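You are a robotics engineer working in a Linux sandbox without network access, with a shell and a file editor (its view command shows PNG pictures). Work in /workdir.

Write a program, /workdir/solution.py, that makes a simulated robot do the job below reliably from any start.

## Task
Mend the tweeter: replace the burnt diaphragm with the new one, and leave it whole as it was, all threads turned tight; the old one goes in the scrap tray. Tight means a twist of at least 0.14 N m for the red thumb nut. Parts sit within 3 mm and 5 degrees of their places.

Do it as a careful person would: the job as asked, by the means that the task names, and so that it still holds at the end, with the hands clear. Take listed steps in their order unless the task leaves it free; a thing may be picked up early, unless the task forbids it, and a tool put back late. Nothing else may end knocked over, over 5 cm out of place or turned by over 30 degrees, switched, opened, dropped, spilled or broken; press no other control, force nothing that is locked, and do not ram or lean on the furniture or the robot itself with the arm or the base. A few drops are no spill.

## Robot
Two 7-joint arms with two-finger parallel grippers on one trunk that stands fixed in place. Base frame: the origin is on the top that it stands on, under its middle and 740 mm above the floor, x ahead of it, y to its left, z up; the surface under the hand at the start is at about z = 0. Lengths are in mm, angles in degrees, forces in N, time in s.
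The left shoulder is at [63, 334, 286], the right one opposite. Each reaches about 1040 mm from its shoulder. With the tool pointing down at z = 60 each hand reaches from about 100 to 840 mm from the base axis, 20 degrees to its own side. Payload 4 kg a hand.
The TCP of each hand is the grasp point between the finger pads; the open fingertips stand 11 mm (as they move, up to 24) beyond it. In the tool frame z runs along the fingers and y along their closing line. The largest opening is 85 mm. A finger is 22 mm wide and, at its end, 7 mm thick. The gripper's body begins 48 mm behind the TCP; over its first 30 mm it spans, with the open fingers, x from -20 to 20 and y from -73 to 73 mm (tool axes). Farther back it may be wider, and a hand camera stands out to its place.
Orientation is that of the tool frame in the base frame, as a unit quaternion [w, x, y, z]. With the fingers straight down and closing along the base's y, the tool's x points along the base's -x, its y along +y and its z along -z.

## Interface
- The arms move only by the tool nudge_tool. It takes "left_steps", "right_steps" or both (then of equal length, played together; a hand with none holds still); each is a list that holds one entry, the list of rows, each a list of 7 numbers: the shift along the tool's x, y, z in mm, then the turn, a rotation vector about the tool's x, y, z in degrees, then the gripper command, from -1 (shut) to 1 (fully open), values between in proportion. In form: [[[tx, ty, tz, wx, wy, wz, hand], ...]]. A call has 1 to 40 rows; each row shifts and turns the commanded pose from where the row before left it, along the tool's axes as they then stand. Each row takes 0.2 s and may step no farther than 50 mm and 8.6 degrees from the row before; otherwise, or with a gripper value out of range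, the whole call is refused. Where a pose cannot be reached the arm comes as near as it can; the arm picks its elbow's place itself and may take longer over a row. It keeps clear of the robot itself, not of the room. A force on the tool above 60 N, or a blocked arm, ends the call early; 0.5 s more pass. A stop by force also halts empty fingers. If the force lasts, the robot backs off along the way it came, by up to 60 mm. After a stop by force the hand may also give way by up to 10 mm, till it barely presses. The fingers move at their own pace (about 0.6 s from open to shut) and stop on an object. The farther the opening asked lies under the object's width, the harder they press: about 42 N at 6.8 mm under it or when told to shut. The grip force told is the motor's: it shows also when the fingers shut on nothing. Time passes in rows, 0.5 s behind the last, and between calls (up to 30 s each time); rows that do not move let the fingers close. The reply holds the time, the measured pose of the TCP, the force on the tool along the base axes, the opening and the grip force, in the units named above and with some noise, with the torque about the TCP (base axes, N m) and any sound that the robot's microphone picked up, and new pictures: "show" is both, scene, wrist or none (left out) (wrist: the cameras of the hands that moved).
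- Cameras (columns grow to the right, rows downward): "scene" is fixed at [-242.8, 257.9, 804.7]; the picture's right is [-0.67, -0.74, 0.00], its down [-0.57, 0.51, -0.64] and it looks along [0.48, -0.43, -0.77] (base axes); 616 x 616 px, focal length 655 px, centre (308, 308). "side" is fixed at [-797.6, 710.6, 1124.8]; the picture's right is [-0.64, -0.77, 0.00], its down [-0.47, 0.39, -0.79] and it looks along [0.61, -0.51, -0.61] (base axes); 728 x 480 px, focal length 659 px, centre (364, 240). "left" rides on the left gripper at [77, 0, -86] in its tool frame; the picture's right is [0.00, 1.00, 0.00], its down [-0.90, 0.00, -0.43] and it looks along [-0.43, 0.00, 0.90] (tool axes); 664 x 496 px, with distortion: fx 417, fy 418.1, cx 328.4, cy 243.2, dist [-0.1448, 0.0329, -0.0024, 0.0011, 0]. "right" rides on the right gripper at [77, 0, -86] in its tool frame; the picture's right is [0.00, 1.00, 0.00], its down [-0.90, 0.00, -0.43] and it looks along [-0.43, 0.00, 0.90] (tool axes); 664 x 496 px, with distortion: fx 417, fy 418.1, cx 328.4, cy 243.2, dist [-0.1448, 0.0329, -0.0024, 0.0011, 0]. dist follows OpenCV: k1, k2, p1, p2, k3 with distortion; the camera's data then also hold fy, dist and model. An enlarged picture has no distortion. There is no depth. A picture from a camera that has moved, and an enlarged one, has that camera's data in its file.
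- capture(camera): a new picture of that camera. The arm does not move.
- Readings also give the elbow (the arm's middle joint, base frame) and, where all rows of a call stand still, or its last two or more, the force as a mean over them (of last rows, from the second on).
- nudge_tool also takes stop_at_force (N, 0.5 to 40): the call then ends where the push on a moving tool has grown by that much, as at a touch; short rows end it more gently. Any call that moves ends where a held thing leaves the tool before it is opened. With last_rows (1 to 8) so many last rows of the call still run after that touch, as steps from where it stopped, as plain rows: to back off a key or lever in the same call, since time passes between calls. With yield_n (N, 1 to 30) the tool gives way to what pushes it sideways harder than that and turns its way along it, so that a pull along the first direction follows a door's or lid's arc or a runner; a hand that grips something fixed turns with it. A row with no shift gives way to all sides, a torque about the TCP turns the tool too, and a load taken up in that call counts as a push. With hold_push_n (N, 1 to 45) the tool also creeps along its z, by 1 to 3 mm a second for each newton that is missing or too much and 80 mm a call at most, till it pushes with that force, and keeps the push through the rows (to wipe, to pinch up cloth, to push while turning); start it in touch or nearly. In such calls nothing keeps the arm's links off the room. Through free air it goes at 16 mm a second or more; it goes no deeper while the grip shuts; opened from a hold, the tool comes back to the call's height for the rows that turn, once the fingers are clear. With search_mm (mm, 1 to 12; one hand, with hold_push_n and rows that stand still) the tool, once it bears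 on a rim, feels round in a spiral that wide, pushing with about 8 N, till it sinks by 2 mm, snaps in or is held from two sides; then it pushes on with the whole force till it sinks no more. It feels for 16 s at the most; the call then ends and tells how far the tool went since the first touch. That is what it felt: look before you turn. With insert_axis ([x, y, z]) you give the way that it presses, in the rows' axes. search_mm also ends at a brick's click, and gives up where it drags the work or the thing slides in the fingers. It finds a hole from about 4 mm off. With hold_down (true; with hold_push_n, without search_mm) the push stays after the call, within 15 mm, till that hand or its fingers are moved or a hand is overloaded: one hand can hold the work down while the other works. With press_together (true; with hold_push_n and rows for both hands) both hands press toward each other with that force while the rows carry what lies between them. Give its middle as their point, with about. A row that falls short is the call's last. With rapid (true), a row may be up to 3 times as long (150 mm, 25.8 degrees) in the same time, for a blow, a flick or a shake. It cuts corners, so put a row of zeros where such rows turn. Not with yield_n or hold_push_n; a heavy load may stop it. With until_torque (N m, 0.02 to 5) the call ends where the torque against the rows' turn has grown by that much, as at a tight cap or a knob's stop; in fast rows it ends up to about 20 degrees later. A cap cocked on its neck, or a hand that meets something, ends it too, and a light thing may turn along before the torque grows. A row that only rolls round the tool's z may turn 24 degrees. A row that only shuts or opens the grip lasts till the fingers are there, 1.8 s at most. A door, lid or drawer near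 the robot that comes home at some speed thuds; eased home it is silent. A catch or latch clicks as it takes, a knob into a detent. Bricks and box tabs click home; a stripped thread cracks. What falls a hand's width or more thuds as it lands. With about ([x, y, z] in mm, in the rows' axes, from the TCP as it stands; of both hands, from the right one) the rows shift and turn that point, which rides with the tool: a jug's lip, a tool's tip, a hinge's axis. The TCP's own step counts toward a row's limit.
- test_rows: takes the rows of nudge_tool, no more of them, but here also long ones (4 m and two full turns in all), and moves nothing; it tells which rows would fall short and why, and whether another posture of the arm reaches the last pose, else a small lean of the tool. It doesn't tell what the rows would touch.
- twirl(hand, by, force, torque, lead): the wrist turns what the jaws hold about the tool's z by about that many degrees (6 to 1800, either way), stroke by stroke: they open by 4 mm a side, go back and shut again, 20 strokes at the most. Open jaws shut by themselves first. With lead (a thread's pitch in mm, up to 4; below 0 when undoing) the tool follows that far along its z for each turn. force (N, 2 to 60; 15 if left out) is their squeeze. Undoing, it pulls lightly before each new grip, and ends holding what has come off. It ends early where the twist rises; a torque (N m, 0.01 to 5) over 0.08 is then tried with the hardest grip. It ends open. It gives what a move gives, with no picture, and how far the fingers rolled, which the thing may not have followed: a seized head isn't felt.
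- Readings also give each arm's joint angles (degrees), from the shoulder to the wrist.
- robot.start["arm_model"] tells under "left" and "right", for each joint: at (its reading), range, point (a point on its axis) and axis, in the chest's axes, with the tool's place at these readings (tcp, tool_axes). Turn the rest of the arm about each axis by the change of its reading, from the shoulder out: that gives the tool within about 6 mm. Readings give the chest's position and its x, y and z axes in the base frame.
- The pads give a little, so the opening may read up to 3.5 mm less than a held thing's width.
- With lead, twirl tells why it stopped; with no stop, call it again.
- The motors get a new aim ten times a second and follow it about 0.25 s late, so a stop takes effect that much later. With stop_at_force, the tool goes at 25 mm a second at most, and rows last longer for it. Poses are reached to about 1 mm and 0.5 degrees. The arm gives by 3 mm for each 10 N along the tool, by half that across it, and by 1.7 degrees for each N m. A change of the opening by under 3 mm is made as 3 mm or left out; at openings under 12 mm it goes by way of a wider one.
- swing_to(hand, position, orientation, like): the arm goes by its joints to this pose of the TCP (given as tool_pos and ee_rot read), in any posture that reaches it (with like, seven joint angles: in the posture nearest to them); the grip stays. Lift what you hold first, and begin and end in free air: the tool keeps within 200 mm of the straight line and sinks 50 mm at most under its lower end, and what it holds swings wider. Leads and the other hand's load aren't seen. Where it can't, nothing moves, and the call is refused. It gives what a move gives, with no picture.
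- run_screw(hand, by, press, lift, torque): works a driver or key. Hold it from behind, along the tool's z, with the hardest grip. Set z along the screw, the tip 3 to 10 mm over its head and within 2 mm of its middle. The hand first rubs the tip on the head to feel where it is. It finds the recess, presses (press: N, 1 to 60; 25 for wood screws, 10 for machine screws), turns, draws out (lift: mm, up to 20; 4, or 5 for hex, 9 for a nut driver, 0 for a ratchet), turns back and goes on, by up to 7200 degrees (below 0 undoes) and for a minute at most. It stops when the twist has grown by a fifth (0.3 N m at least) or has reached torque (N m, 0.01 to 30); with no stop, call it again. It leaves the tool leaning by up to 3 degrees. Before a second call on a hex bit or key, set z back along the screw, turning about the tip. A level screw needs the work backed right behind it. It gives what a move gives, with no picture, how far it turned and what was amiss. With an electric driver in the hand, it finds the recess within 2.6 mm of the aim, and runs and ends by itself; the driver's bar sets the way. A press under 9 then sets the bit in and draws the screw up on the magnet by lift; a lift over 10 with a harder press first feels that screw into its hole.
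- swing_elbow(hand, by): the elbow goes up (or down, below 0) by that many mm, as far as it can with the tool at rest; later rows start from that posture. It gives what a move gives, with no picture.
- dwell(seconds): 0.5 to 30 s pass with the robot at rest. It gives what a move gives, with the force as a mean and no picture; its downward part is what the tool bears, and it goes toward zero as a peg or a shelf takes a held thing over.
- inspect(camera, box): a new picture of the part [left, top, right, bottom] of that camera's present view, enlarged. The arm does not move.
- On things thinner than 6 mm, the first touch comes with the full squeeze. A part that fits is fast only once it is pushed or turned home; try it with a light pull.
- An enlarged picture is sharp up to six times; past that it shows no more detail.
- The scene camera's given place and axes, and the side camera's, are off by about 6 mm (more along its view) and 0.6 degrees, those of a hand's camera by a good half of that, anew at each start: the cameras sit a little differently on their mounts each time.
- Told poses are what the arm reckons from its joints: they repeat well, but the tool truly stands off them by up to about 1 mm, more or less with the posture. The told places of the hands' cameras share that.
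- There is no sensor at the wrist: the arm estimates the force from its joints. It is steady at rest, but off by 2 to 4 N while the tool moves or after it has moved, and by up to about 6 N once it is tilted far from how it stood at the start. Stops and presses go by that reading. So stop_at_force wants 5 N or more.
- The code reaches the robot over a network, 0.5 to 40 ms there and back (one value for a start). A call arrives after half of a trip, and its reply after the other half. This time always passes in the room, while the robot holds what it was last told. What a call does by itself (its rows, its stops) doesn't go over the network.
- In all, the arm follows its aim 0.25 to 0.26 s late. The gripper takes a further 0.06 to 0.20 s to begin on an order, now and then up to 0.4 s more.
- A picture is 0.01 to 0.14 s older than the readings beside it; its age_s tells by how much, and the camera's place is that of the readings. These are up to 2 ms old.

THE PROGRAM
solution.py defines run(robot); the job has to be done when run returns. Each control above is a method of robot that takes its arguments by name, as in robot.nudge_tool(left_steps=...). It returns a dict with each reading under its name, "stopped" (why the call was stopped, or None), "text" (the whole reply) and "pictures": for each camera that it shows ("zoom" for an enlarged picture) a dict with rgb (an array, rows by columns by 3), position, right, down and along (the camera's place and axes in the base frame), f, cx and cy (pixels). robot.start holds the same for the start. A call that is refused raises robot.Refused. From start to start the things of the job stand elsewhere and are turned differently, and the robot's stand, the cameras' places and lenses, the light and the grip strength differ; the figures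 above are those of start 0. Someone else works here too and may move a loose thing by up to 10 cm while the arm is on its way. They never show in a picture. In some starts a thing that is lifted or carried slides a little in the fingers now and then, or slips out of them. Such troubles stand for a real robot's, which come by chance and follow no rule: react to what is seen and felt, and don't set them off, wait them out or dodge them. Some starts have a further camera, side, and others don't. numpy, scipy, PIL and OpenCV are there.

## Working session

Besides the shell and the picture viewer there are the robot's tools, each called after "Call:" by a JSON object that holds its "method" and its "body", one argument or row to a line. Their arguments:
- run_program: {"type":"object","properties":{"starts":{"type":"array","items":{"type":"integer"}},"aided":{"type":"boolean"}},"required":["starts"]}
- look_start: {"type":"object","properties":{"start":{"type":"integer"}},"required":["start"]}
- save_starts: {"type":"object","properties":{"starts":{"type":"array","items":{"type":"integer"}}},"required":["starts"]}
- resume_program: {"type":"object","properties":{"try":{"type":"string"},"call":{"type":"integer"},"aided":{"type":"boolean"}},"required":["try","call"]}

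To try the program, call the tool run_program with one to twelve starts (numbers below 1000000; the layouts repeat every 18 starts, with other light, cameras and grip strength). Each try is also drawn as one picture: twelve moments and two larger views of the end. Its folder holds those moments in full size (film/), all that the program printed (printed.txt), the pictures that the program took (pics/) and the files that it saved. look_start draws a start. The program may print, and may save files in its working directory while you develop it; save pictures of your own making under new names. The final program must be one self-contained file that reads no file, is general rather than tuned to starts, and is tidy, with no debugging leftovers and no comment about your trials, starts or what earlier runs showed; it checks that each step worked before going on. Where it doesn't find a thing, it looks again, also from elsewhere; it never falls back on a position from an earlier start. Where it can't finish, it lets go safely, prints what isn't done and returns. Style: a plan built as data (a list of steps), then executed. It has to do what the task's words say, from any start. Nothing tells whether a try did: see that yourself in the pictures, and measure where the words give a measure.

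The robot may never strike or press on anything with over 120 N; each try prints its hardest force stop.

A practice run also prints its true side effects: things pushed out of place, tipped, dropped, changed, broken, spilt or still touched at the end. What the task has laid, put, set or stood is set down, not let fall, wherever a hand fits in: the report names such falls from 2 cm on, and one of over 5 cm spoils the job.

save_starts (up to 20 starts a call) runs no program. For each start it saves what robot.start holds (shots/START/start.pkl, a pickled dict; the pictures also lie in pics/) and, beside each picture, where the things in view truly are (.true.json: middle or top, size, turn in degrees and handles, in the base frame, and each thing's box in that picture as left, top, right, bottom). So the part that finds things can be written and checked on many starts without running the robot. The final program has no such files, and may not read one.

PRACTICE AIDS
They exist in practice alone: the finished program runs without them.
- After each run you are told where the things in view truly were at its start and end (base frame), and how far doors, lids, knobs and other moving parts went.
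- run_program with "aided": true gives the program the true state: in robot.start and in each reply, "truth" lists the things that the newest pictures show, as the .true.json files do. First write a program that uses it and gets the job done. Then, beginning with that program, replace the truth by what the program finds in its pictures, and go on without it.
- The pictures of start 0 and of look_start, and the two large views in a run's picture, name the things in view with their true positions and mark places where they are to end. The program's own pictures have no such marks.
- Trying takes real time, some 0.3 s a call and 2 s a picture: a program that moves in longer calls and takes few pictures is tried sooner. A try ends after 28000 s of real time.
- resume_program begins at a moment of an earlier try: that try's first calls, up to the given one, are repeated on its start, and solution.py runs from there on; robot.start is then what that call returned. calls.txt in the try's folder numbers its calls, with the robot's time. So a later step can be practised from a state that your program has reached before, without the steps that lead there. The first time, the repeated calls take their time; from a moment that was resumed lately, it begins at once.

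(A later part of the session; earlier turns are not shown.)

Call:
{"method": "run_program", "body": {
  "starts": [0,1],
  "aided": true
}}

```text
start 0: the program ran to its end; ended at 448 s after 232 calls; force stops 0; side effects: none; picture: runs/010_start0/film.png
truly, at the start (base frame, mm): tweeter magnet middle [172.0, -103.0, 43.0], turned -114.0 degrees; new diaphragm middle [213.0, -371.0, 18.0], turned -137.0 degrees; tweeter cover middle [172.0, -103.0, 75.0], turned -114.0 degrees; red thumb nut middle [153.0, -147.0, 85.0], turned -114.0 degrees; red thumb nut middle [192.0, -58.0, 85.0], turned -114.0 degrees; scrap tray top [205.0, 139.0, 4.0], turned -117.0 degrees; tweeter leaflet middle [476.0, -6.0, 133.0], turned -78.0 degrees; spares board middle [230.0, -302.0, 4.0], turned -80.0 degrees; teal t-shirt middle [381.0, -582.0, 48.0], its own corners (two of the hem, then the upper outer ends) [[373.0, -488.0, 7.0], [400.0, -592.0, 6.0], [252.0, -501.0, 16.0], [440.0, -513.0, 5.0]], the middle of its top edge [349.0, -692.0, 9.0], 12% lying open
truly, at the end (base frame, mm): tweeter magnet middle [173.0, -103.0, 43.0], turned -114.0 degrees; new diaphragm middle [183.0, -327.0, 18.0], turned -142.0 degrees; clamp ring middle [268.0, -37.0, 6.0], turned -101.0 degrees; tweeter cover middle [313.0, -153.0, 19.0], turned -152.0 degrees; red thumb nut middle [179.0, -209.0, 7.0], turned -32.0 degrees; red thumb nut middle [178.0, -1.0, 7.0], turned -33.0 degrees; burnt diaphragm middle [213.0, 122.0, 14.0], turned -52.0 degrees; scrap tray top [205.0, 139.0, 4.0], turned -117.0 degrees; spares board middle [230.0, -302.0, 4.0], turned -80.0 degrees; blue shorts middle [103.0, -593.0, 90.0], its own corners (two of the hem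, then the upper outer ends) [[123.0, -549.0, 67.0], [-26.0, -567.0, 25.0], [-7.0, -662.0, 33.0], [136.0, -669.0, 24.0]], the middle of its top edge [35.0, -605.0, 40.0], 18% lying open; beige shorts middle [101.0, -583.0, 30.0], its own corners (two of the hem, then the upper outer ends) [[109.0, -538.0, 5.0], [-22.0, -548.0, 5.0], [-20.0, -652.0, 9.0], [129.0, -677.0, 6.0]], the middle of its top edge [23.0, -604.0, 5.0], 18% lying open; teal t-shirt middle [381.0, -582.0, 48.0], its own corners (two of the hem, then the upper outer ends) [[373.0, -488.0, 7.0], [400.0, -592.0, 6.0], [252.0, -501.0, 16.0], [440.0, -513.0, 5.0]], the middle of its top edge [349.0, -692.0, 9.0], 12% lying open; wash crate middle [218.0, -700.0, 25.0], turned -90.0 degrees; tweeter leaflet middle [476.0, -6.0, 133.0], turned -78.0 degrees
solution.py:743: RuntimeWarning: overflow encountered in multiply
  return cv2.distanceTransform(mask.astype(np.uint8), cv2.DIST_L2, 5) * CELL
316   the burnt diaphragm is not where it was put
345   the left arm did not get there: out of reach
349   the left arm did not get there: out of reach
402   the left arm did not get there: out of reach
435   the left arm did not get there: out of reach
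438   the left arm did not get there: out of reach
440   the left arm did not get there: out of reach
441   the left arm did not get there: out of reach
442   the left arm did not get there: out of reach
443   the left arm did not get there: out of reach
444   the left arm did not get there: out of reach
445   the left arm did not get there: out of reach
446   the left arm did not get there: out of reach
446   the left arm did not get there: out of reach
447   the left arm did not get there: out of reach
448   the left arm did not get there: out of reach
448 Not done: seat the new diaphragm; put the clamp ring back; put the cover back; screw the first nut tight; screw the second nut tight; see that the burnt diaphragm is still in the tray; draw the hand back.
sim 448 wall 631 cpu 41 calls 232

start 1: the program ran to its end; ended at 892 s after 441 calls; force stops 0; side effects: none; picture: runs/010_start1/film.png
truly, at the start (base frame, mm): tweeter magnet middle [371.0, -168.0, 43.0], turned -30.0 degrees; new diaphragm middle [605.0, -75.0, 18.0], turned -95.0 degrees; tweeter cover middle [371.0, -168.0, 75.0], turned -30.0 degrees; red thumb nut middle [414.0, -192.0, 85.0], turned -30.0 degrees; red thumb nut middle [329.0, -143.0, 85.0], turned -30.0 degrees; scrap tray top [136.0, -124.0, 4.0], turned -17.0 degrees; tweeter leaflet middle [355.0, 141.0, 133.0], turned 15.0 degrees; spares board middle [574.0, -109.0, 4.0], turned -3.0 degrees
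truly, at the end (base frame, mm): tweeter magnet middle [371.0, -169.0, 43.0], turned -30.0 degrees; new diaphragm middle [371.0, -169.0, 59.0], turned -30.0 degrees; tweeter cover middle [372.0, -169.0, 75.0], turned -29.0 degrees; red thumb nut middle [414.0, -193.0, 85.0], turned -164.0 degrees; red thumb nut middle [329.0, -145.0, 85.0], turned 151.0 degrees; burnt diaphragm middle [135.0, -124.0, 14.0], turned -80.0 degrees; scrap tray top [136.0, -124.0, 4.0], turned -17.0 degrees; tweeter leaflet middle [355.0, 141.0, 133.0], turned 15.0 degrees; scrap tray middle [136.0, -124.0, 15.0], turned -17.0 degrees; spares board middle [574.0, -109.0, 4.0], turned -3.0 degrees
solution.py:743: RuntimeWarning: overflow encountered in multiply
  return cv2.distanceTransform(mask.astype(np.uint8), cv2.DIST_L2, 5) * CELL
332   the burnt diaphragm is not where it was put
385     land -1.31
392   the new diaphragm is not down in its seat
413     land -0.92
420   the new diaphragm is not down in its seat
442     land -1.79
469     land 0.58
500     land 19.86
513     land 3.39
527     land -0.05
573     land 0.16
733     land -0.20
892 The tweeter is mended.
sim 892 wall 1475 cpu 41 calls 441
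```

```bash
cd /workdir; grep -v "^.*    nudge\|    pic" runs/010_start1/log.txt | cut -c1-200 | head -330
```

```text
   0.0 #0 ** 1. find the tweeter
   0.0 #2   spot_tweeter [('0.74', [375.0, -161.0, 0.0], 150), ('0.56', [366.0, -179.0, 0.0], 168), ('0.40', [393.0, -170.0, 0.0], 150)]
   0.0 #2   spot_tweeter [('0.73', [378.0, -164.0, 0.0], 150), ('0.28', [438.0, 94.0, 0.0], 168), ('0.18', [525.0, 97.0, 0.0], 12)]
   8.8 #4     swing r 0 [209.8, -589.4, 449.8] F [0.3, 0.1, -0.1] g 85.1 0.0 q [-60, -1, 0, 82, 0, 100, 1]  
  17.0 #6     swing l 0 [332.0, 203.1, 379.9] F [-2.1, -1.4, 0.0] g 85.1 0.1 q [27, -2, 2, 95, 0, 87, 0]  
  17.0 #6   travel [ 339.7 -107.9  328.8] twist 0 lean 25
  20.7 #8   spot_tweeter [('0.21', [369.0, -164.0, 0.0], 150), ('0.19', [156.0, -140.0, 0.0], 18), ('0.16', [147.0, -161.0, 0.0], 168)]
  20.7 #8   travel [ 334.3 -110.5  328.8] twist 0 lean 25
  21.6 #11   refine NUT_PAIR [370.79, -167.07, 2.54] yaw 150.0 tilt 0.0 match 0.92
  21.6 #11   calib [0.0, -0.01, 2.51, -0.01, -0.0, 0.0] [370.76, -167.03, 0.0] yaw 150.0 tilt 0.0 miss 0.0
  21.6 #12   travel [ 364.5 -158.9  177.9] twist 0 lean 0
  24.7 #14   refine NUT_PAIR [370.23, -168.37, 0.93] yaw 149.8 tilt 0.0 match 0.89
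  24.7 #14   calib [-0.0, -1.09, 2.7, 0.19, 0.36, 0.05] [370.05, -170.18, 0.0] yaw 150.0 tilt 0.0 miss 0.2
  24.7 #15   travel [ 360.3 -173.3  177.9] twist 71 lean 0
  28.0 #17   refine NUT_PAIR [372.4, -170.27, -0.44] yaw 150.1 tilt 0.0 match 0.88
  28.0 #17   calib [-1.97, -0.38, 2.78, 0.18, 0.35, 0.06] [371.35, -168.43, 0.0] yaw 150.0 tilt 0.0 miss 0.5
  28.0 #18   travel [ 376.8 -159.8  177.9] twist -71 lean 0
  33.5 #20   refine NUT_PAIR [371.76, -168.6, 0.32] yaw 150.1 tilt 0.0 match 0.94
  33.5 #20   calib [-1.69, -0.56, 2.79, 0.19, 0.3, 0.05] [371.52, -168.6, 0.0] yaw 150.0 tilt 0.0 miss 1.0
  33.5 #21 ** 2. find the scrap tray and the new diaphragm
  33.5 #23   spot_tray [('0.86', [180.0, -131.0, 0.0], 164)]
  33.5 #23   spot_tray [('0.83', [171.0, -131.0, 0.0], 164)]
  33.5 #23   travel [162.9 -69.6 328.8] twist 0 lean 25
  39.0 #25   spot_tray [('1.38', [135.0, -125.0, 0.0], 164)]
  39.0 #27   spot_part [('0.97', [606.0, -68.0, 0.0], 0), ('0.25', [45.0, 355.0, 0.0], 0)]
  39.0 #27   spot_part [('0.88', [648.0, -101.0, 66.0], 0)]
  39.0 #27   spot_part [('0.56', [612.0, -71.0, 0.0], 0), ('0.37', [900.0, -134.0, 0.0], 0), ('0.32', [843.0, -323.0, 0.0], 0)]
  39.0 #27   spot_part [('0.60', [657.0, -95.0, 66.0], 0), ('0.36', [927.0, -158.0, 66.0], 0), ('0.32', [876.0, -332.0, 66.0], 0)]
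  39.0 #27   travel [553.9 -31.3 328.8] twist 0 lean 25
  44.5 #29   spot_part [('0.97', [606.0, -74.0, 0.0], 0)]
  44.5 #29   spot_part [('0.53', [603.0, -71.0, 66.0], 0)]
  44.5 #29 ** 3. take off the first nut
  44.5 #29  >reach_for first nut
  44.5 #29   travel [ 329.1 -144.1  151.2] twist 0 lean 0
  48.2 #30  >measure first nut [329.08, -144.1, 78.0] yaw 150.0 tilt 0.0
  48.2 #31   refine NUT [328.95, -144.26, 78.0] yaw 150.0 tilt 0.0 match 1.00
  48.2 #31       TRUE red thumb nut [414.0, -192.0, 85.0] -30.0 0 [78.0, 91.0]
  48.2 #31       TRUE red thumb nut [329.0, -143.0, 85.0] -30.0 0 [78.0, 91.0]
  52.0 #36   ends (-160, 160)
 138.4 #64   pull False
 149.5 #69   pull True
 150.4 #70  >set_aside
 150.4 #70   travel [312.4 -80.6  70.9] twist -0 lean 0
 156.9 #73   lower 0.30
 159.1 #75 ** 4. take off the second nut
 159.1 #75  >reach_for second nut
 159.1 #75   travel [ 413.8 -193.2  151.2] twist 0 lean 0
 161.8 #76  >measure second nut [413.83, -193.25, 78.0] yaw 150.0 tilt 0.0
 161.8 #77   refine NUT [413.92, -193.58, 78.0] yaw 150.0 tilt 0.0 match 1.00
 161.8 #77       TRUE red thumb nut [414.0, -192.0, 85.0] -30.0 0 [78.0, 91.0]
 161.8 #77       TRUE red thumb nut [313.0, -82.0, 7.0] 47.0 0 [0.0, 13.0]
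 165.6 #82   ends (-160, 160)
 253.3 #110   pull False
 264.8 #115   pull True
 265.7 #116  >set_aside
 265.7 #116   travel [366.2 -62.2  71.1] twist -0 lean 0
 272.5 #119   lower -0.20
 274.7 #121 ** 5. take off the cover
 274.7 #121  >reach_for cover
 274.7 #121   travel [ 371.5 -169.1  152. ] twist -62 lean 0
 277.5 #122  >measure cover [371.48, -169.09, 56.0] yaw 150.0 tilt 0.0
 277.5 #123   refine COVER [371.79, -168.8, 56.0] yaw 150.1 tilt 0.0 match 0.73
 277.5 #123       TRUE tweeter cover [371.0, -168.0, 75.0] -30.0 0 [56.0, 94.0]
 283.5 #127  >set_aside
 283.5 #127   travel [ 258.1 -269.2   94.4] twist 0 lean 0
 291.2 #130   lower 0.20
 293.7 #132 ** 6. take off the clamp ring
 293.7 #132  >reach_for clamp ring
 293.7 #132   travel [ 371.8 -168.8  127.7] twist 28 lean 0
 296.1 #133  >measure clamp ring [371.79, -168.8, 61.0] yaw 150.1 tilt 0.0
 296.1 #134   refine RING [372.08, -169.55, 60.99] yaw 150.1 tilt 0.0 match 0.97
 296.1 #134       TRUE clamp ring [371.0, -168.0, 67.0] -30.0 0 [61.0, 72.0]
 301.9 #138  >set_aside
 301.9 #138   travel [456.5 -53.5  64.7] twist 0 lean 0
 308.6 #141   lower -0.31
 310.6 #143 ** 7. put the burnt diaphragm in the scrap tray
 310.6 #143  >reach_for burnt diaphragm
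 310.6 #143   travel [ 372.1 -169.5  124.8] twist 28 lean 0
 313.1 #144  >measure burnt diaphragm [372.08, -169.55, 49.0] yaw 150.1 tilt 0.0
 313.1 #145   refine OLD_DIAPHRAGM [372.13, -169.74, 49.0] yaw 150.1 tilt 0.0 match 0.51
 313.1 #145       TRUE burnt diaphragm [371.0, -168.0, 59.0] -30.0 0 [49.0, 69.0]
 319.1 #149   travel [ 135.  -124.7  129.4] twist 0 lean 0
 322.6 #151   spot_tray [('1.03', [135.0, -128.0, 0.0], 164)]
 322.6 #151   travel [ 135.  -124.7   77.4] twist 0 lean 0
 329.5 #154   lower -0.50
 331.5 #156  >measure burnt diaphragm [135.23, -125.17, 4.0] yaw 99.7 tilt 0.0
 331.5 #157   refine OLD_DIAPHRAGM [135.32, -125.31, 4.0] yaw 99.7 tilt 0.0 match 0.48
 331.5 #157       TRUE burnt diaphragm [135.0, -124.0, 14.0] -80.0 0 [4.0, 23.0]
 331.5 #157 **   the burnt diaphragm is not where it was put
 333.7 #159  >find burnt diaphragm
 333.7 #159   travel [123.8 -62.4 328.8] twist 0 lean 25
 336.4 #161   spot_part [('0.61', [138.0, -122.0, 0.0], 0), ('0.47', [216.0, 169.0, 0.0], 0), ('0.46', [39.0, 37.0, 0.0], 0)]
 336.4 #161   spot_part [('0.58', [-96.0, -341.0, 66.0], 0), ('0.53', [-93.0, 85.0, 66.0], 0), ('0.51', [135.0, -116.0, 66.0], 0)]
 336.4 #161  >examine burnt diaphragm [135.23, -125.17, 4.0] yaw 99.7 tilt 0.0
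 336.4 #161   travel [ 135.2 -112.1   98.9] twist 0 lean 0
 339.7 #163   travel [ 146.3 -116.    98.9] twist -71 lean 0
 342.7 #165   lying OLD_DIAPHRAGM from [ 134. -126.   20.] [135.71, -124.31, 1.22] yaw 0.0 tilt 0.4 match 0.90
 342.7 #165       TRUE burnt diaphragm [135.0, -124.0, 14.0] -80.0 0 [4.0, 23.0]
 342.7 #165   travel [123.6 -62.3 328.8] twist 0 lean 25
 349.2 #167   spot_tray [('1.17', [135.0, -125.0, 0.0], 164)]
 349.2 #167 ** 8. seat the new diaphragm
 349.2 #167  >pick_upright new diaphragm
 349.2 #167  >reach_for new diaphragm
 349.2 #167  >find new diaphragm
 349.2 #167   travel [554.1 -36.9 328.8] twist 0 lean 25
 354.7 #169   spot_part [('0.96', [606.0, -74.0, 0.0], 0)]
 354.7 #169   spot_part [('0.54', [603.0, -71.0, 66.0], 0)]
 354.7 #169  >examine new diaphragm [606.0, -74.0, 0.0] yaw 0.0 tilt 0.0
 354.7 #169   travel [597.2 -68.8  94.9] twist 0 lean 0
 358.0 #171   travel [607.9 -63.9  94.9] twist -71 lean 0
 361.0 #173   lying NEW_DIAPHRAGM from [606. -78.  14.] [605.21, -75.99, 6.1] yaw 0.5 tilt 1.0 match 0.91
 361.0 #173       TRUE new diaphragm [605.0, -75.0, 18.0] -95.0 0 [8.0, 27.0]
 361.0 #173   travel [605.  -75.5  81.9] twist -0 lean 1
 367.3 #174  >measure new diaphragm [605.21, -75.99, 6.1] yaw 0.5 tilt 1.0
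 367.3 #175   refine NEW_DIAPHRAGM [605.22, -75.94, 6.1] yaw 0.5 tilt 1.0 match 0.94
 367.3 #175       TRUE new diaphragm [605.0, -75.0, 18.0] -95.0 0 [8.0, 27.0]
 372.9 #179   travel [ 330.1 -145.6  127.9] twist 31 lean 0
 377.1 #180  >check_grip [0.56, 0.0, 30.91] yaw -37.1 tilt 0.1
 377.1 #181   refine NEW_DIAPHRAGM [328.84, -147.64, 97.09] yaw 7.0 tilt 0.2 match 0.84
 377.1 #181   grip [0.08, 0.62, 30.91] yaw -37.1 tilt 0.1 lean -0.1
 377.1 #182   refine POLE [371.56, -169.02, -0.0] yaw 150.1 tilt 0.0 match 0.79
 377.1 #182   line_up [371.85, -168.47, 79.91] az -29.9
 377.1 #182       TRUE tweeter magnet [371.0, -168.0, 43.0] -30.0 0 [0.0, 86.0]
 377.1 #182       TRUE new diaphragm [328.0, -147.0, 109.0] -88.0 1 [99.0, 119.0]
 385.0 #188   lower -1.31
 385.0 #188 **     land -1.31
 387.2 #190  >check_seated new diaphragm [371.14, -169.44, 47.69] yaw 7.0 tilt 0.2
 387.2 #190   travel [ 365.3 -160.9  154.9] twist 0 lean 0
 389.0 #192   travel [ 377.  -160.3  154.9] twist -71 lean 0
 392.0 #194   refine NEW_DIAPHRAGM [371.47, -168.95, 46.98] yaw 150.1 tilt 1.0 match 0.99
 392.0 #194 **   the new diaphragm is not down in its seat
 394.0 #196  >pick_upright new diaphragm
 394.0 #196  >reach_for new diaphragm
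 394.0 #196   travel [ 372.  -169.1  122.8] twist -0 lean 1
 397.2 #197  >measure new diaphragm [371.47, -168.95, 46.98] yaw 150.1 tilt 1.0
 397.2 #198   refine NEW_DIAPHRAGM [371.14, -168.97, 46.98] yaw 150.1 tilt 1.0 match 0.92
 397.2 #198       TRUE new diaphragm [371.0, -168.0, 59.0] -88.0 1 [49.0, 69.0]
 403.0 #202   travel [ 330.3 -145.3  127.7] twist 30 lean 0
 405.3 #203  >check_grip [-0.33, 0.0, 30.74] yaw 151.9 tilt 0.1
 405.3 #204   refine NEW_DIAPHRAGM [327.59, -146.3, 97.37] yaw 178.1 tilt 0.1 match 0.88
 405.3 #204   refine NEW_DIAPHRAGM [320.67, -141.18, 91.27] yaw 178.1 tilt 23.4 match 0.40
 405.3 #204   refine NEW_DIAPHRAGM [323.27, -143.07, 93.31] yaw 178.1 tilt 18.1 match 0.37
 405.3 #204   refine NEW_DIAPHRAGM [323.15, -142.6, 91.81] yaw 178.1 tilt 8.5 match 0.50
 405.3 #204   refine NEW_DIAPHRAGM [326.9, -145.83, 96.61] yaw 178.1 tilt 0.7 match 0.89
 405.3 #204   refine NEW_DIAPHRAGM [327.35, -146.15, 97.15] yaw 178.1 tilt 0.2 match 0.89
 405.3 #204   refine NEW_DIAPHRAGM [325.35, -144.32, 88.72] yaw 178.1 tilt 4.0 match 0.57
 405.3 #204   refine NEW_DIAPHRAGM [327.79, -145.98, 89.3] yaw 178.1 tilt 11.4 match 0.39
 405.3 #204   refine NEW_DIAPHRAGM [329.08, -146.65, 92.54] yaw 178.1 tilt 18.3 match 0.32
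 405.3 #204   refine NEW_DIAPHRAGM [332.08, -148.51, 97.32] yaw 178.1 tilt 22.5 match 0.35
 405.3 #204   grip [-1.99, 0.53, 31.49] yaw 151.9 tilt 0.7 lean 0.7
 405.3 #205   refine POLE [371.73, -168.99, 0.0] yaw 150.1 tilt 0.0 match 0.84
 405.3 #205   line_up [373.37, -169.32, 80.52] az -29.9
 405.3 #205       TRUE tweeter magnet [371.0, -168.0, 43.0] -30.0 0 [0.0, 86.0]
 405.3 #205       TRUE new diaphragm [328.0, -146.0, 110.0] -60.0 1 [100.0, 120.0]
 413.4 #211   lower -0.92
 413.4 #211 **     land -0.92
 415.4 #213  >check_seated new diaphragm [371.71, -168.92, 48.09] yaw 178.3 tilt 0.3
 415.4 #213   travel [ 365.4 -160.9  154.9] twist 0 lean 0
 417.2 #215   travel [ 377.2 -160.3  154.9] twist -71 lean 0
 420.2 #217   refine NEW_DIAPHRAGM [372.26, -169.28, 46.8] yaw 150.1 tilt 1.2 match 0.97
 420.2 #217 **   the new diaphragm is not down in its seat
 422.1 #219  >pick_upright new diaphragm
 422.1 #219  >reach_for new diaphragm
 422.1 #219   travel [ 371.9 -168.8  122.6] twist 0 lean 1
 425.3 #220  >measure new diaphragm [372.26, -169.28, 46.8] yaw 150.1 tilt 1.2
 425.3 #221   refine NEW_DIAPHRAGM [372.19, -169.18, 46.8] yaw 150.1 tilt 1.1 match 0.95
 425.3 #221       TRUE new diaphragm [372.0, -168.0, 59.0] -60.0 1 [49.0, 69.0]
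 431.1 #225   travel [ 330.2 -145.1  127.9] twist 30 lean 0
 433.5 #226  >check_grip [0.03, 0.0, 30.9] yaw 152.0 tilt 0.2
 433.5 #227   refine NEW_DIAPHRAGM [328.3, -146.08, 98.12] yaw 178.2 tilt 0.4 match 0.89
 433.5 #227   grip [-0.71, 0.36, 30.89] yaw 152.0 tilt 0.1 lean -0.1
 433.5 #228   refine POLE [371.79, -168.92, 0.0] yaw 150.1 tilt 0.0 match 0.80
 433.5 #228   line_up [372.66, -169.01, 79.89] az -29.9
 433.5 #228       TRUE tweeter magnet [371.0, -168.0, 43.0] -30.0 0 [0.0, 86.0]
 433.5 #228       TRUE new diaphragm [329.0, -146.0, 111.0] -33.0 1 [101.0, 120.0]
 441.9 #234   lower -1.79
 441.9 #234 **     land -1.79
 443.9 #236  >check_seated new diaphragm [371.94, -168.64, 47.21] yaw 178.1 tilt 0.0
 443.9 #236   travel [ 365.5 -160.8  154.9] twist 0 lean 0
 445.8 #238   travel [ 377.2 -160.2  154.9] twist -71 lean 0
 448.8 #240   refine NEW_DIAPHRAGM [372.14, -169.11, 47.43] yaw 150.1 tilt 1.2 match 0.99
 448.8 #240       TRUE new diaphragm [372.0, -168.0, 59.0] -32.0 1 [49.0, 70.0]
 448.8 #240 ** 9. put the clamp ring back
 448.8 #240  >pick_upright clamp ring
 448.8 #240  >reach_for clamp ring
 448.8 #240   travel [456.6 -53.7  66.7] twist 0 lean 0
 452.1 #241  >measure clamp ring [456.62, -53.75, 0.0] yaw 136.2 tilt 0.0
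 452.1 #242   refine RING [455.74, -53.72, -0.01] yaw 136.2 tilt 0.0 match 0.97
 452.1 #242       TRUE clamp ring [456.0, -52.0, 6.0] -44.0 0 [0.0, 11.0]
 457.9 #246   travel [ 329.8 -144.8  130.9] twist 30 lean 0
 460.9 #247  >check_grip [0.51, 0.0, 21.91] yaw 179.9 tilt 0.3
 460.9 #248   refine RING [328.84, -146.6, 108.79] yaw 150.3 tilt 0.2 match 0.95
 460.9 #248   grip [0.33, 0.58, 21.91] yaw 179.9 tilt 0.3 lean -0.3
 460.9 #249   refine mate [371.91, -169.0, -0.0] yaw 150.1 tilt 0.0 match 0.61
 460.9 #249   line_up [372.0, -168.38, 82.92] az -29.9
 460.9 #249       TRUE tweeter magnet [371.0, -168.0, 43.0] -30.0 0 [0.0, 86.0]
 460.9 #249       TRUE clamp ring [329.0, -146.0, 114.0] -30.0 0 [109.0, 120.0]
 468.7 #255   lower 0.58
 468.7 #255 **     land 0.58
 470.9 #257  >check_seated clamp ring [372.3, -169.19, 61.59] yaw 150.2 tilt 0.2
 470.9 #257   travel [ 365.6 -160.9  158.9] twist 0 lean 0
 472.8 #259   travel [ 377.4 -160.3  158.9] twist -71 lean 0
 475.8 #261   refine RING [372.16, -169.19, 60.52] yaw 150.1 tilt 0.6 match 0.89
 475.8 #261       TRUE clamp ring [372.0, -169.0, 67.0] -30.0 0 [61.0, 73.0]
 475.8 #261 ** 10. put the cover back
 475.8 #261  >pick_upright cover
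 475.8 #261  >reach_for cover
 475.8 #261   travel [ 258.1 -269.4   96. ] twist -0 lean 0
 478.9 #262  >measure cover [258.14, -269.41, 0.0] yaw -161.9 tilt 0.0
 478.9 #263   refine COVER [258.83, -270.43, 0.0] yaw -161.9 tilt 0.0 match 0.62
 478.9 #263       TRUE tweeter cover [258.0, -269.0, 19.0] 18.0 0 [0.0, 38.0]
 484.9 #267   travel [ 401.3 -117.9  178.9] twist -67 lean 0
 488.2 #268  >check_grip [-0.96, 0.0, 50.9] yaw 90.1 tilt 0.0
 488.2 #269   refine COVER [401.43, -117.65, 128.9] yaw 150.6 tilt 0.2 match 0.48
 488.2 #269   refine COVER [405.9, -107.56, 128.45] yaw 150.8 tilt 23.6 match 0.18
 488.2 #269   refine COVER [404.98, -109.83, 128.84] yaw 151.5 tilt 17.6 match 0.33
 488.2 #269   refine COVER [403.96, -110.96, 127.52] yaw 151.1 tilt 13.2 match 0.28
 488.2 #269   refine COVER [402.18, -114.66, 127.15] yaw 150.3 tilt 4.9 match 0.35
 488.2 #269   refine COVER [401.31, -117.76, 128.54] yaw 150.6 tilt 1.2 match 0.48
 488.2 #269   refine COVER [401.2, -117.85, 128.6] yaw 150.7 tilt 2.0 match 0.49
 488.2 #269   refine COVER [401.16, -117.93, 128.69] yaw 150.7 tilt 2.3 match 0.49
 488.2 #269   refine COVER [400.93, -117.39, 133.4] yaw 153.8 tilt 19.7 match 0.20
 488.2 #269   refine COVER [399.62, -119.79, 135.83] yaw 150.0 tilt 23.9 match 0.22
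 488.2 #269   grip [-1.33, -0.9, 51.19] yaw 89.9 tilt 2.0 lean -2.0
 488.2 #270   refine mate [372.68, -169.57, -0.01] yaw 150.5 tilt 0.0 match 0.76
 488.2 #270   line_up [370.37, -171.84, 107.14] az -119.6
 488.2 #270       TRUE tweeter magnet [371.0, -168.0, 43.0] -30.0 0 [0.0, 86.0]
 488.2 #270       TRUE tweeter cover [401.0, -117.0, 148.0] -30.0 0 [129.0, 167.0]
 499.5 #276   lower 19.86
 499.5 #276 **     land 19.86
 500.6 #277   travel [ 400.3 -119.8  179.1] twist -67 lean 2
 502.7 #278  >check_grip [-1.33, -0.9, 51.19] yaw 89.9 tilt 2.0
 502.7 #279   refine COVER [400.9, -118.58, 127.38] yaw 150.9 tilt 0.0 match 0.51
 502.7 #279   grip [-1.22, -0.84, 51.19] yaw 89.6 tilt 2.0 lean -2.0
 502.7 #280   refine mate [372.59, -169.42, -0.01] yaw 150.6 tilt 0.0 match 0.76
 502.7 #280   line_up [370.38, -171.61, 107.15] az -119.8
 502.7 #280       TRUE tweeter magnet [371.0, -168.0, 43.0] -30.0 0 [0.0, 86.0]
 502.7 #280       TRUE tweeter cover [400.0, -118.0, 146.0] -30.0 2 [126.0, 167.0]
 512.6 #286   lower 3.39
 512.6 #286 **     land 3.39
 514.1 #287   travel [ 400.3 -119.6  179.1] twist -67 lean 2
 516.1 #288  >check_grip [-1.22, -0.84, 51.19] yaw 89.6 tilt 2.0
 516.1 #289   refine COVER [400.95, -119.16, 127.27] yaw 150.6 tilt 0.3 match 0.47
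 516.1 #289   grip [-1.38, -0.6, 51.19] yaw 90.1 tilt 2.0 lean -2.0
 516.1 #290   refine mate [372.39, -169.61, -0.01] yaw 150.6 tilt 0.0 match 0.75
 516.1 #290   line_up [370.33, -172.07, 107.12] az -119.3
 516.1 #290       TRUE tweeter magnet [371.0, -168.0, 43.0] -30.0 0 [0.0, 86.0]
 516.1 #290       TRUE tweeter cover [401.0, -118.0, 147.0] -30.0 2 [126.0, 167.0]
 526.9 #296   lower -0.05
 526.9 #296 **     land -0.05
 529.1 #298  >check_seated cover [372.3, -169.02, 55.97] yaw 150.9 tilt 0.4
 529.1 #298   travel [ 366.1 -161.5  180.4] twist 0 lean 0
 531.9 #300   travel [ 377.8 -160.9  180.4] twist -71 lean 0
 534.9 #302   refine COVER [372.4, -169.25, 55.63] yaw 150.7 tilt 0.6 match 0.76
 534.9 #302       TRUE tweeter cover [372.0, -169.0, 75.0] -29.0 0 [56.0, 94.0]
 534.9 #302 ** 11. screw the first nut tight
 534.9 #302  >pick_upright first nut
 534.9 #302  >reach_for first nut
 534.9 #302   travel [312.  -80.1  73.2] twist 0 lean 0
 538.3 #303  >measure first nut [312.02, -80.05, 0.0] yaw 142.0 tilt 0.0
 538.3 #304   refine NUT [313.8, -82.45, 0.0] yaw 142.0 tilt 0.0 match 1.00
 538.3 #304       TRUE red thumb nut [367.0, -62.0, 7.0] 51.0 0 [0.0, 13.0]
 538.3 #304       TRUE red thumb nut [313.0, -82.0, 7.0] 47.0 0 [0.0, 13.0]
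 543.6 #308  >set_aside
 543.6 #308   travel [ 275.3 -114.7   72.5] twist -0 lean 8
 549.9 #311   lower 0.00
 551.9 #313  >reach_for first nut
 551.9 #313   travel [ 273.8 -118.8   73.2] twist 0 lean 0
 553.2 #314  >measure first nut [273.81, -118.76, 0.0] yaw 136.4 tilt 0.0
 553.2 #315   refine NUT [273.68, -118.75, 0.0] yaw 136.4 tilt 0.0 match 1.00
 553.2 #315       TRUE red thumb nut [367.0, -62.0, 7.0] 51.0 0 [0.0, 13.0]
 553.2 #315       TRUE red thumb nut [273.0, -118.0, 7.0] 41.0 0 [0.0, 13.0]
 558.6 #319   travel [ 329.2 -144.7  141.5] twist -0 lean 0
 560.9 #322   ends (-160, 160)
 560.9 #322   travel [ 330.5 -150.5  141.5] twist 160 lean 0
 566.9 #323  >check_grip [0.99, 0.0, 27.5] yaw 159.4 tilt 0.1
 566.9 #324   refine NUT [328.84, -153.24, 113.01] yaw -59.6 tilt 0.2 match 0.98
 566.9 #324   refine NUT [329.03, -154.5, 116.25] yaw -59.6 tilt 24.3 match 0.51
 566.9 #324   refine NUT [329.34, -156.59, 112.68] yaw -59.6 tilt 18.1 match 0.61
 566.9 #324   refine NUT [329.42, -156.84, 111.06] yaw -59.6 tilt 11.9 match 0.66
 566.9 #324   refine NUT [329.25, -155.67, 111.64] yaw -59.6 tilt 4.0 match 0.98
 566.9 #324   refine NUT [329.03, -154.13, 112.76] yaw -59.6 tilt 0.2 match 0.99
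 566.9 #324   refine NUT [328.97, -153.82, 112.43] yaw -59.6 tilt 3.3 match 0.97
 566.9 #324   refine NUT [328.93, -154.04, 110.13] yaw -59.6 tilt 11.4 match 0.59
 566.9 #324   refine NUT [328.76, -153.19, 108.99] yaw -59.6 tilt 17.4 match 0.46
 566.9 #324   refine NUT [328.67, -152.52, 108.17] yaw -59.6 tilt 23.3 match 0.44
 566.9 #324   grip [-0.99, 0.16, 27.74] yaw 159.4 tilt 0.0 lean -0.0
 566.9 #325   refine mate [372.36, -169.24, 0.0] yaw 150.6 tilt 0.0 match 0.74
 566.9 #325   line_up [329.33, -144.27, 111.74] az 99.6
 566.9 #325       TRUE tweeter magnet [371.0, -168.0, 43.0] -30.0 0 [0.0, 86.0]
 566.9 #325       TRUE red thumb nut [367.0, -62.0, 7.0] 51.0 0 [0.0, 13.0]
 566.9 #325       TRUE red thumb nut [329.0, -153.0, 120.0] -156.0 0 [113.0, 126.0]
 572.9 #331   lower 0.16
 572.9 #331 **     land 0.16
 583.7 #335   pull False
 674.8 #362     twirl l 0 [328.4, -144.5, 106.4] F [-0.7, -3.3, 0.4] g 32.3 0.2 q [30, 62, -68, 81, 58, 76, 65]  ['fingers rolled: 73.0', 'strokes: 3', 'stopped: the twist at the wrist rose to the tor
 686.4 #364     twirl l 0 [328.7, -144.4, 106.2] F [-1.2, -1.0, 0.5] g 32.3 0.1 q [30, 62, -68, 81, 58, 75, 69]  ['fingers rolled: 2.0', 'strokes: 2', 'stopped: the twist at the wrist rose to the torq
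 687.5 #365  >check_seated first nut [329.65, -145.22, 78.2] yaw 150.6 tilt 0.0
 687.5 #365   travel [ 323.7 -136.9  177.9] twist 0 lean 0
 691.7 #367   travel [ 335.5 -136.8  177.9] twist -71 lean 0
 694.7 #369   refine NUT [328.89, -145.32, 77.73] yaw 150.6 tilt 0.4 match 1.00
 694.7 #369       TRUE red thumb nut [367.0, -62.0, 7.0] 51.0 0 [0.0, 13.0]
 694.7 #369       TRUE red thumb nut [329.0, -144.0, 85.0] 151.0 0 [78.0, 91.0]
 694.7 #369 ** 12. screw the second nut tight
 694.7 #369  >pick_upright second nut
 694.7 #369  >reach_for second nut
 694.7 #369   travel [366.2 -61.6  73.2] twist 0 lean 0
 697.8 #370  >measure second nut [366.2, -61.58, 0.0] yaw 144.3 tilt 0.0
 697.8 #371   refine NUT [367.46, -62.92, 0.0] yaw 144.3 tilt 0.0 match 0.99
 697.8 #371       TRUE red thumb nut [367.0, -62.0, 7.0] 51.0 0 [0.0, 13.0]
 697.8 #371       TRUE red thumb nut [329.0, -144.0, 85.0] 151.0 0 [78.0, 91.0]
 703.0 #375  >set_aside
 703.0 #375   travel [383.  -60.8  72.5] twist 0 lean 8
 708.7 #378   lower 0.10
 710.7 #380  >reach_for second nut
 710.7 #380   travel [383.8 -62.8  73.2] twist -15 lean 0
 712.4 #381  >measure second nut [383.83, -62.79, 0.0] yaw 145.6 tilt 0.0
 712.4 #382   refine NUT [383.45, -62.49, 0.0] yaw 145.6 tilt 0.0 match 0.96
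 712.4 #382       TRUE red thumb nut [383.0, -61.0, 7.0] 53.0 0 [0.0, 13.0]
 712.4 #382       TRUE red thumb nut [329.0, -144.0, 85.0] 151.0 0 [78.0, 91.0]
 717.5 #386   travel [ 414.9 -193.   142.2] twist 0 lean 0
 720.3 #389   ends (-160, 160)
 720.3 #389   travel [ 416.1 -197.5  142.2] twist 160 lean 0
 726.4 #390  >check_grip [0.32, 0.0, 28.2] yaw 149.2 tilt 0.0
 726.4 #391   refine NUT [416.2, -198.21, 114.71] yaw -44.9 tilt 0.2 match 0.97
 726.4 #391   refine NUT [415.84, -197.03, 120.72] yaw -44.9 tilt 24.9 match 0.56
 726.4 #391   refine NUT [416.72, -200.29, 115.53] yaw -44.9 tilt 18.4 match 0.63
 726.4 #391   refine NUT [416.73, -200.25, 114.41] yaw -44.9 tilt 12.2 match 0.64
 726.4 #391   refine NUT [416.58, -199.58, 114.26] yaw -44.9 tilt 3.8 match 0.95
 726.4 #391   refine NUT [416.38, -198.87, 114.3] yaw -44.9 tilt 0.3 match 0.97
```

View /workdir/runs/010_start1/film.png

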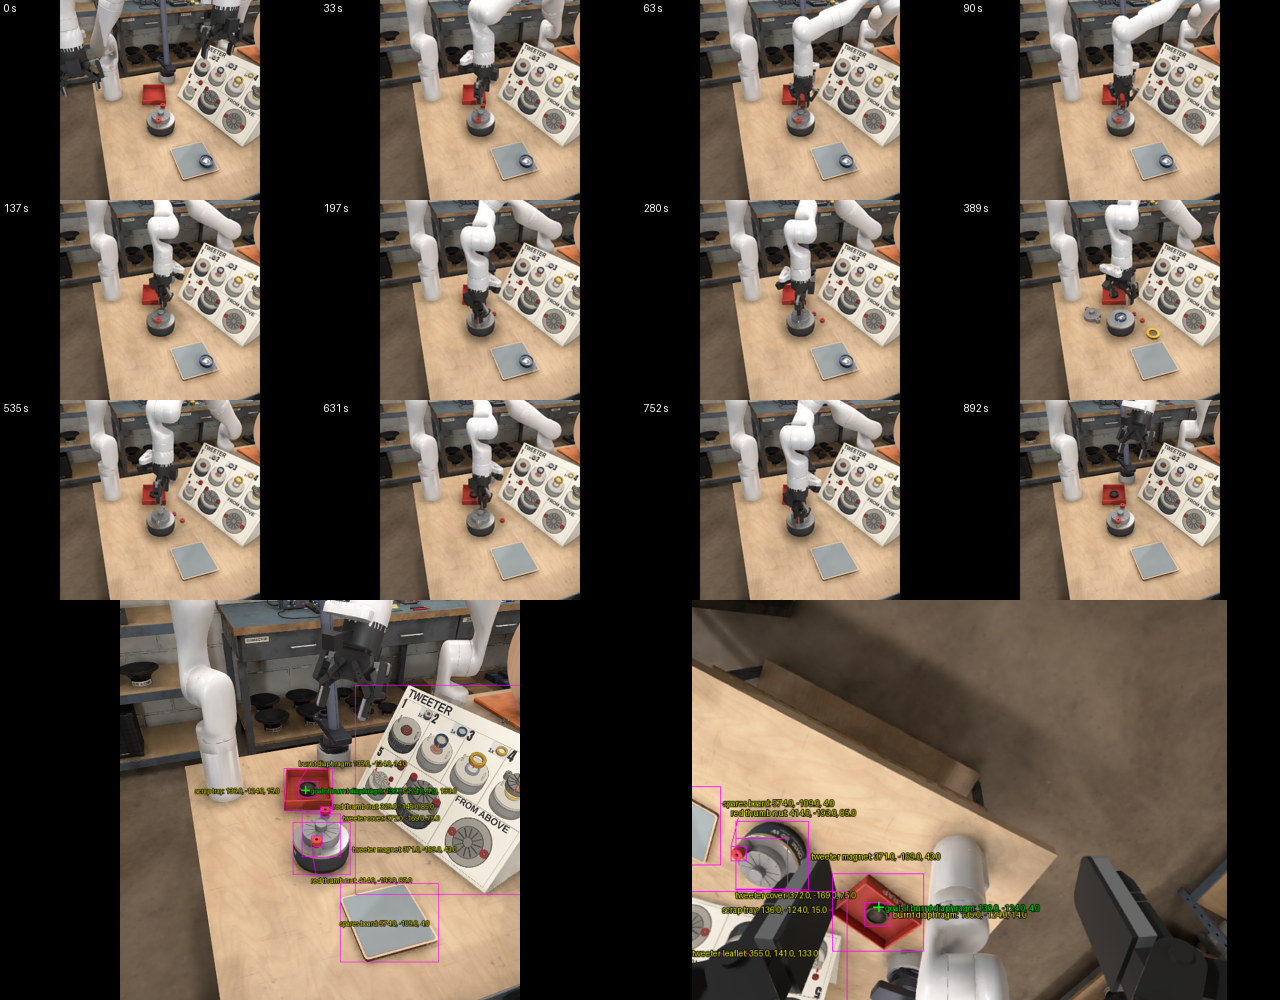

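```bash
cd /workdir; grep -n "" runs/010_start0/log.txt | awk -F: '$1>0' | grep -A95 "8. seat the new" | cut -d: -f2- | cut -c1-230
```

```text
 337.2 #167 ** 8. seat the new diaphragm
 337.2 #167  >pick_upright new diaphragm
 337.2 #167  >reach_for new diaphragm
 337.2 #167  >find new diaphragm
 337.2 #167   travel [ 199.4 -308.6  328.7] twist -0 lean 25
 342.9 #168     nudge l 21 [199.7, -310.7, 327.3] F [-0.2, 2.2, -2.5] g 84.7 0.1 q [86, 31, 15, 67, -10, 59, 6]  
 342.9 #169     pic capture {'camera': 'left'}
 342.9 #169   spot_part [('0.97', [213.0, -371.0, 0.0], 0), ('0.44', [150.0, -581.0, 0.0], 0), ('0.43', [-30.0, -629.0, 0.0], 0)]
 342.9 #169   spot_part [('0.51', [213.0, -365.0, 66.0], 0), ('0.41', [156.0, -539.0, 66.0], 0), ('0.35', [6.0, -581.0, 66.0], 0)]
 342.9 #169  >examine new diaphragm [213.0, -371.0, 0.0] yaw 0.0 tilt 0.0
 342.9 #169   travel [ 206.9 -343.8   90.7] twist 0 lean 12
 344.6 #170     nudge l 11 [202.0, -318.6, 269.5] F [0.4, 1.2, -2.6] g 84.7 0.0 q [85, 35, 13, 69, -10, 55, 7]  ['left hand out of reach, approached as far as the arm can: row 3 (row 3: the arm would meet the other arm; short by 7
 344.6 #170 **   the left arm did not get there: out of reach
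 345.3 #171     nudge l 1 [201.9, -318.6, 269.6] F [-0.1, 1.1, -2.5] g 84.7 0.0 q [85, 35, 13, 69, -10, 55, 7]  
 346.0 #172     nudge l 1 [201.9, -318.6, 269.6] F [-0.1, 1.1, -2.5] g 84.7 0.1 q [85, 35, 13, 69, -10, 55, 7]  
 346.0 #172  >pick_upright new diaphragm
 346.0 #172  >reach_for new diaphragm
 346.0 #172  >find new diaphragm
 346.0 #172   travel [ 199.4 -308.6  328.7] twist -0 lean 25
 347.4 #173     nudge l 3 [199.1, -309.3, 328.9] F [0.1, 1.1, -4.0] g 84.7 0.1 q [85, 30, 13, 67, -9, 59, 6]  
 347.4 #174     pic capture {'camera': 'left'}
 347.4 #174   spot_part [('0.96', [213.0, -371.0, 0.0], 0), ('0.43', [-30.0, -629.0, 0.0], 0), ('0.41', [150.0, -578.0, 0.0], 0)]
 347.4 #174   spot_part [('0.52', [213.0, -368.0, 66.0], 0), ('0.40', [156.0, -539.0, 66.0], 0), ('0.35', [6.0, -578.0, 66.0], 0)]
 347.4 #174  >examine new diaphragm [213.0, -371.0, 0.0] yaw 0.0 tilt 0.0
 347.4 #174   travel [ 206.9 -343.8   90.7] twist 0 lean 12
 349.0 #175     nudge l 11 [201.2, -317.1, 272.1] F [-0.3, 0.7, -2.3] g 84.7 0.1 q [85, 35, 14, 68, -11, 56, 8]  ['left hand out of reach, approached as far as the arm can: row 3 (row 3: the arm would meet the other arm; short by 
 349.0 #175 **   the left arm did not get there: out of reach
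 349.7 #176     nudge l 1 [201.1, -317.1, 271.8] F [-0.3, 0.7, -2.0] g 84.7 0.2 q [85, 35, 14, 68, -11, 56, 8]  
 350.4 #177     nudge l 1 [201.1, -317.1, 272.0] F [-0.1, 0.8, -2.1] g 84.7 0.1 q [85, 35, 14, 68, -11, 56, 8]  
 350.4 #177  >pick_upright new diaphragm
 350.4 #177  >reach_for new diaphragm
 350.4 #177  >find new diaphragm
 350.4 #177   travel [ 199.4 -308.6  328.7] twist -0 lean 25
 351.8 #178     nudge l 3 [199.1, -307.9, 329.2] F [-1.1, 1.8, -3.1] g 84.7 0.0 q [86, 30, 14, 68, -10, 58, 6]  
 351.8 #179     pic capture {'camera': 'left'}
 351.8 #179   spot_part [('0.95', [216.0, -371.0, 0.0], 0), ('0.41', [-30.0, -632.0, 0.0], 0), ('0.40', [153.0, -584.0, 0.0], 0)]
 351.8 #179   spot_part [('0.51', [213.0, -365.0, 66.0], 0), ('0.39', [156.0, -542.0, 66.0], 0), ('0.35', [6.0, -581.0, 66.0], 0)]
 351.8 #179  >examine new diaphragm [213.0, -371.0, 0.0] yaw 0.0 tilt 0.0
 351.8 #179   travel [ 209.8 -343.8   90.7] twist 0 lean 12
 355.2 #180     nudge l 11 [209.8, -344.3, 90.5] F [-0.1, 0.9, -2.8] g 84.7 0.0 q [83, 55, 12, 62, -13, 53, 8]  
 355.2 #181     pic inspect {'camera': 'left', 'box': [120, 59, 515, 355]}
 355.2 #181   travel [ 239.5 -355.9   90.7] twist -72 lean 12
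 358.8 #182     nudge l 14 [238.8, -356.3, 90.9] F [-0.3, 0.3, -1.5] g 84.7 0.0 q [68, 66, -9, 36, -4, 75, 77]  
 358.8 #183     pic inspect {'camera': 'left', 'box': [122, 60, 516, 355]}
 358.8 #183   lying NEW_DIAPHRAGM from [ 210. -375.   54.] [208.65, -377.68, 48.03] yaw 47.3 tilt 162.3 match 0.34
 358.8 #183       TRUE new diaphragm [213.0, -371.0, 18.0] -137.0 0 [8.0, 27.0]
 358.8 #183  >examine new diaphragm [213.0, -371.0, 0.0] yaw 0.0 tilt 0.0
 358.8 #183   travel [ 206.9 -337.8  156.7] twist 0 lean 12
 365.4 #184     nudge l 14 [206.4, -338.1, 156.9] F [-0.8, 0.8, -2.1] g 84.7 0.0 q [82, 50, 11, 59, -10, 60, 5]  
 365.4 #185     pic inspect {'camera': 'left', 'box': [120, 58, 514, 354]}
 365.4 #185   travel [ 236.5 -349.9  156.7] twist -72 lean 12
 369.0 #186     nudge l 14 [236.7, -349.8, 156.3] F [-0.3, 1.4, -0.7] g 84.7 0.1 q [68, 62, -9, 33, -4, 82, 76]  
 369.0 #187     pic inspect {'camera': 'left', 'box': [122, 57, 517, 354]}
 369.0 #187   lying NEW_DIAPHRAGM from [ 213. -371.   30.] [214.88, -369.61, 6.74] yaw 0.3 tilt 8.8 match 0.88
 369.0 #187       TRUE new diaphragm [213.0, -371.0, 18.0] -137.0 0 [8.0, 27.0]
 369.0 #187   travel [ 211.3 -371.1   83.7] twist -30 lean 5
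 374.7 #188     nudge l 9 [211.5, -371.4, 83.1] F [0.8, 0.7, -1.3] g 66.0 0.1 q [81, 67, 7, 33, -3, 76, 30]  
 374.7 #188  >measure new diaphragm [214.88, -369.61, 6.74] yaw 0.3 tilt 8.8
 374.7 #189     pic inspect {'camera': 'left', 'box': [194, 153, 464, 355]}
 374.7 #189   refine NEW_DIAPHRAGM [215.63, -368.82, 6.74] yaw 0.3 tilt 8.8 match 0.50
 374.7 #189       TRUE new diaphragm [213.0, -371.0, 18.0] -137.0 0 [8.0, 27.0]
 374.7 #189  >find new diaphragm
 374.7 #189   travel [ 200.  -308.1  328.7] twist -0 lean 25
 378.0 #190     nudge l 12 [199.8, -307.6, 327.7] F [-0.8, 1.3, -3.4] g 84.7 0.1 q [83, 30, 10, 68, -7, 58, 5]  
 378.0 #191     pic capture {'camera': 'left'}
 378.0 #191   spot_part [('0.94', [213.0, -371.0, 0.0], 0), ('0.45', [150.0, -581.0, 0.0], 0), ('0.43', [-30.0, -632.0, 0.0], 0)]
 378.0 #191   spot_part [('0.51', [213.0, -368.0, 66.0], 0), ('0.41', [156.0, -542.0, 66.0], 0), ('0.34', [6.0, -581.0, 66.0], 0)]
 378.0 #191  >examine new diaphragm [214.88, -369.61, 6.74] yaw 0.3 tilt 8.8
 378.0 #191   travel [ 206.9 -343.8   90.7] twist 0 lean 12
 381.2 #192     nudge l 11 [207.0, -345.2, 91.1] F [-1.4, 2.1, -1.4] g 84.7 0.1 q [81, 54, 9, 61, -10, 52, 6]  
 381.2 #193     pic inspect {'camera': 'left', 'box': [121, 61, 514, 356]}
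 381.2 #193   travel [ 236.5 -356.    90.7] twist -72 lean 12
 384.8 #194     nudge l 14 [236.4, -356.4, 90.1] F [0.0, 0.5, -1.2] g 84.7 0.0 q [68, 66, -11, 36, -2, 75, 76]  
 384.8 #195     pic inspect {'camera': 'left', 'box': [121, 59, 517, 355]}
 384.8 #195   lying NEW_DIAPHRAGM from [ 211. -373.   42.] [212.85, -369.39, 32.84] yaw 0.7 tilt 170.8 match 0.55
 384.8 #195       TRUE new diaphragm [213.0, -371.0, 18.0] -137.0 0 [8.0, 27.0]
 384.8 #195   travel [ 217.6 -368.5   81.3] twist 105 lean 32
 394.9 #196     nudge l 31 [217.0, -369.1, 81.6] F [1.4, 2.0, -1.9] g 66.0 0.1 q [66, 69, 6, 38, -39, 76, -80]  
 394.9 #196  >measure new diaphragm [212.85, -369.39, 32.84] yaw 0.7 tilt 170.8
 394.9 #197     pic inspect {'camera': 'left', 'box': [155, 74, 476, 315]}
 394.9 #197   refine NEW_DIAPHRAGM [221.21, -363.74, 32.84] yaw 0.8 tilt 170.8 match 0.29
 394.9 #197       TRUE new diaphragm [213.0, -371.0, 18.0] -137.0 0 [8.0, 27.0]
 394.9 #197  >find new diaphragm
 394.9 #197   travel [ 199.3 -308.5  328.7] twist -0 lean 25
 400.2 #198     nudge l 22 [199.0, -309.0, 329.2] F [-1.1, 1.2, -3.0] g 84.7 0.1 q [78, 30, 1, 67, -1, 58, 1]  
 400.2 #199     pic capture {'camera': 'left'}
 400.2 #199   spot_part [('0.96', [213.0, -371.0, 0.0], 0), ('0.43', [-30.0, -632.0, 0.0], 0), ('0.39', [150.0, -581.0, 0.0], 0)]
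 400.2 #199   spot_part [('0.50', [213.0, -365.0, 66.0], 0), ('0.40', [156.0, -542.0, 66.0], 0), ('0.34', [6.0, -578.0, 66.0], 0)]
 400.2 #199  >examine new diaphragm [212.85, -369.39, 32.84] yaw 0.7 tilt 170.8
 400.2 #199   travel [ 206.9 -343.8   90.7] twist 0 lean 12
 401.8 #200     nudge l 11 [200.8, -317.2, 272.2] F [0.8, 2.1, -1.6] g 84.7 0.0 q [78, 35, 1, 69, -1, 54, 0]  ['left hand out of reach, approached as far as the arm can: row 3 (row 3: the arm would meet the other arm; short by 8.0
 401.8 #200 **   the left arm did not get there: out of reach
 402.6 #201     nudge l 1 [200.8, -317.1, 272.2] F [0.8, 2.1, -1.3] g 84.7 0.0 q [78, 35, 1, 69, -1, 54, 0]  
 403.3 #202     nudge l 1 [200.8, -317.1, 272.2] F [0.8, 2.0, -1.3] g 84.7 0.1 q [78, 35, 1, 69, -1, 54, 0]  
 403.3 #202  >pick_upright new diaphragm
 403.3 #202  >reach_for new diaphragm
```

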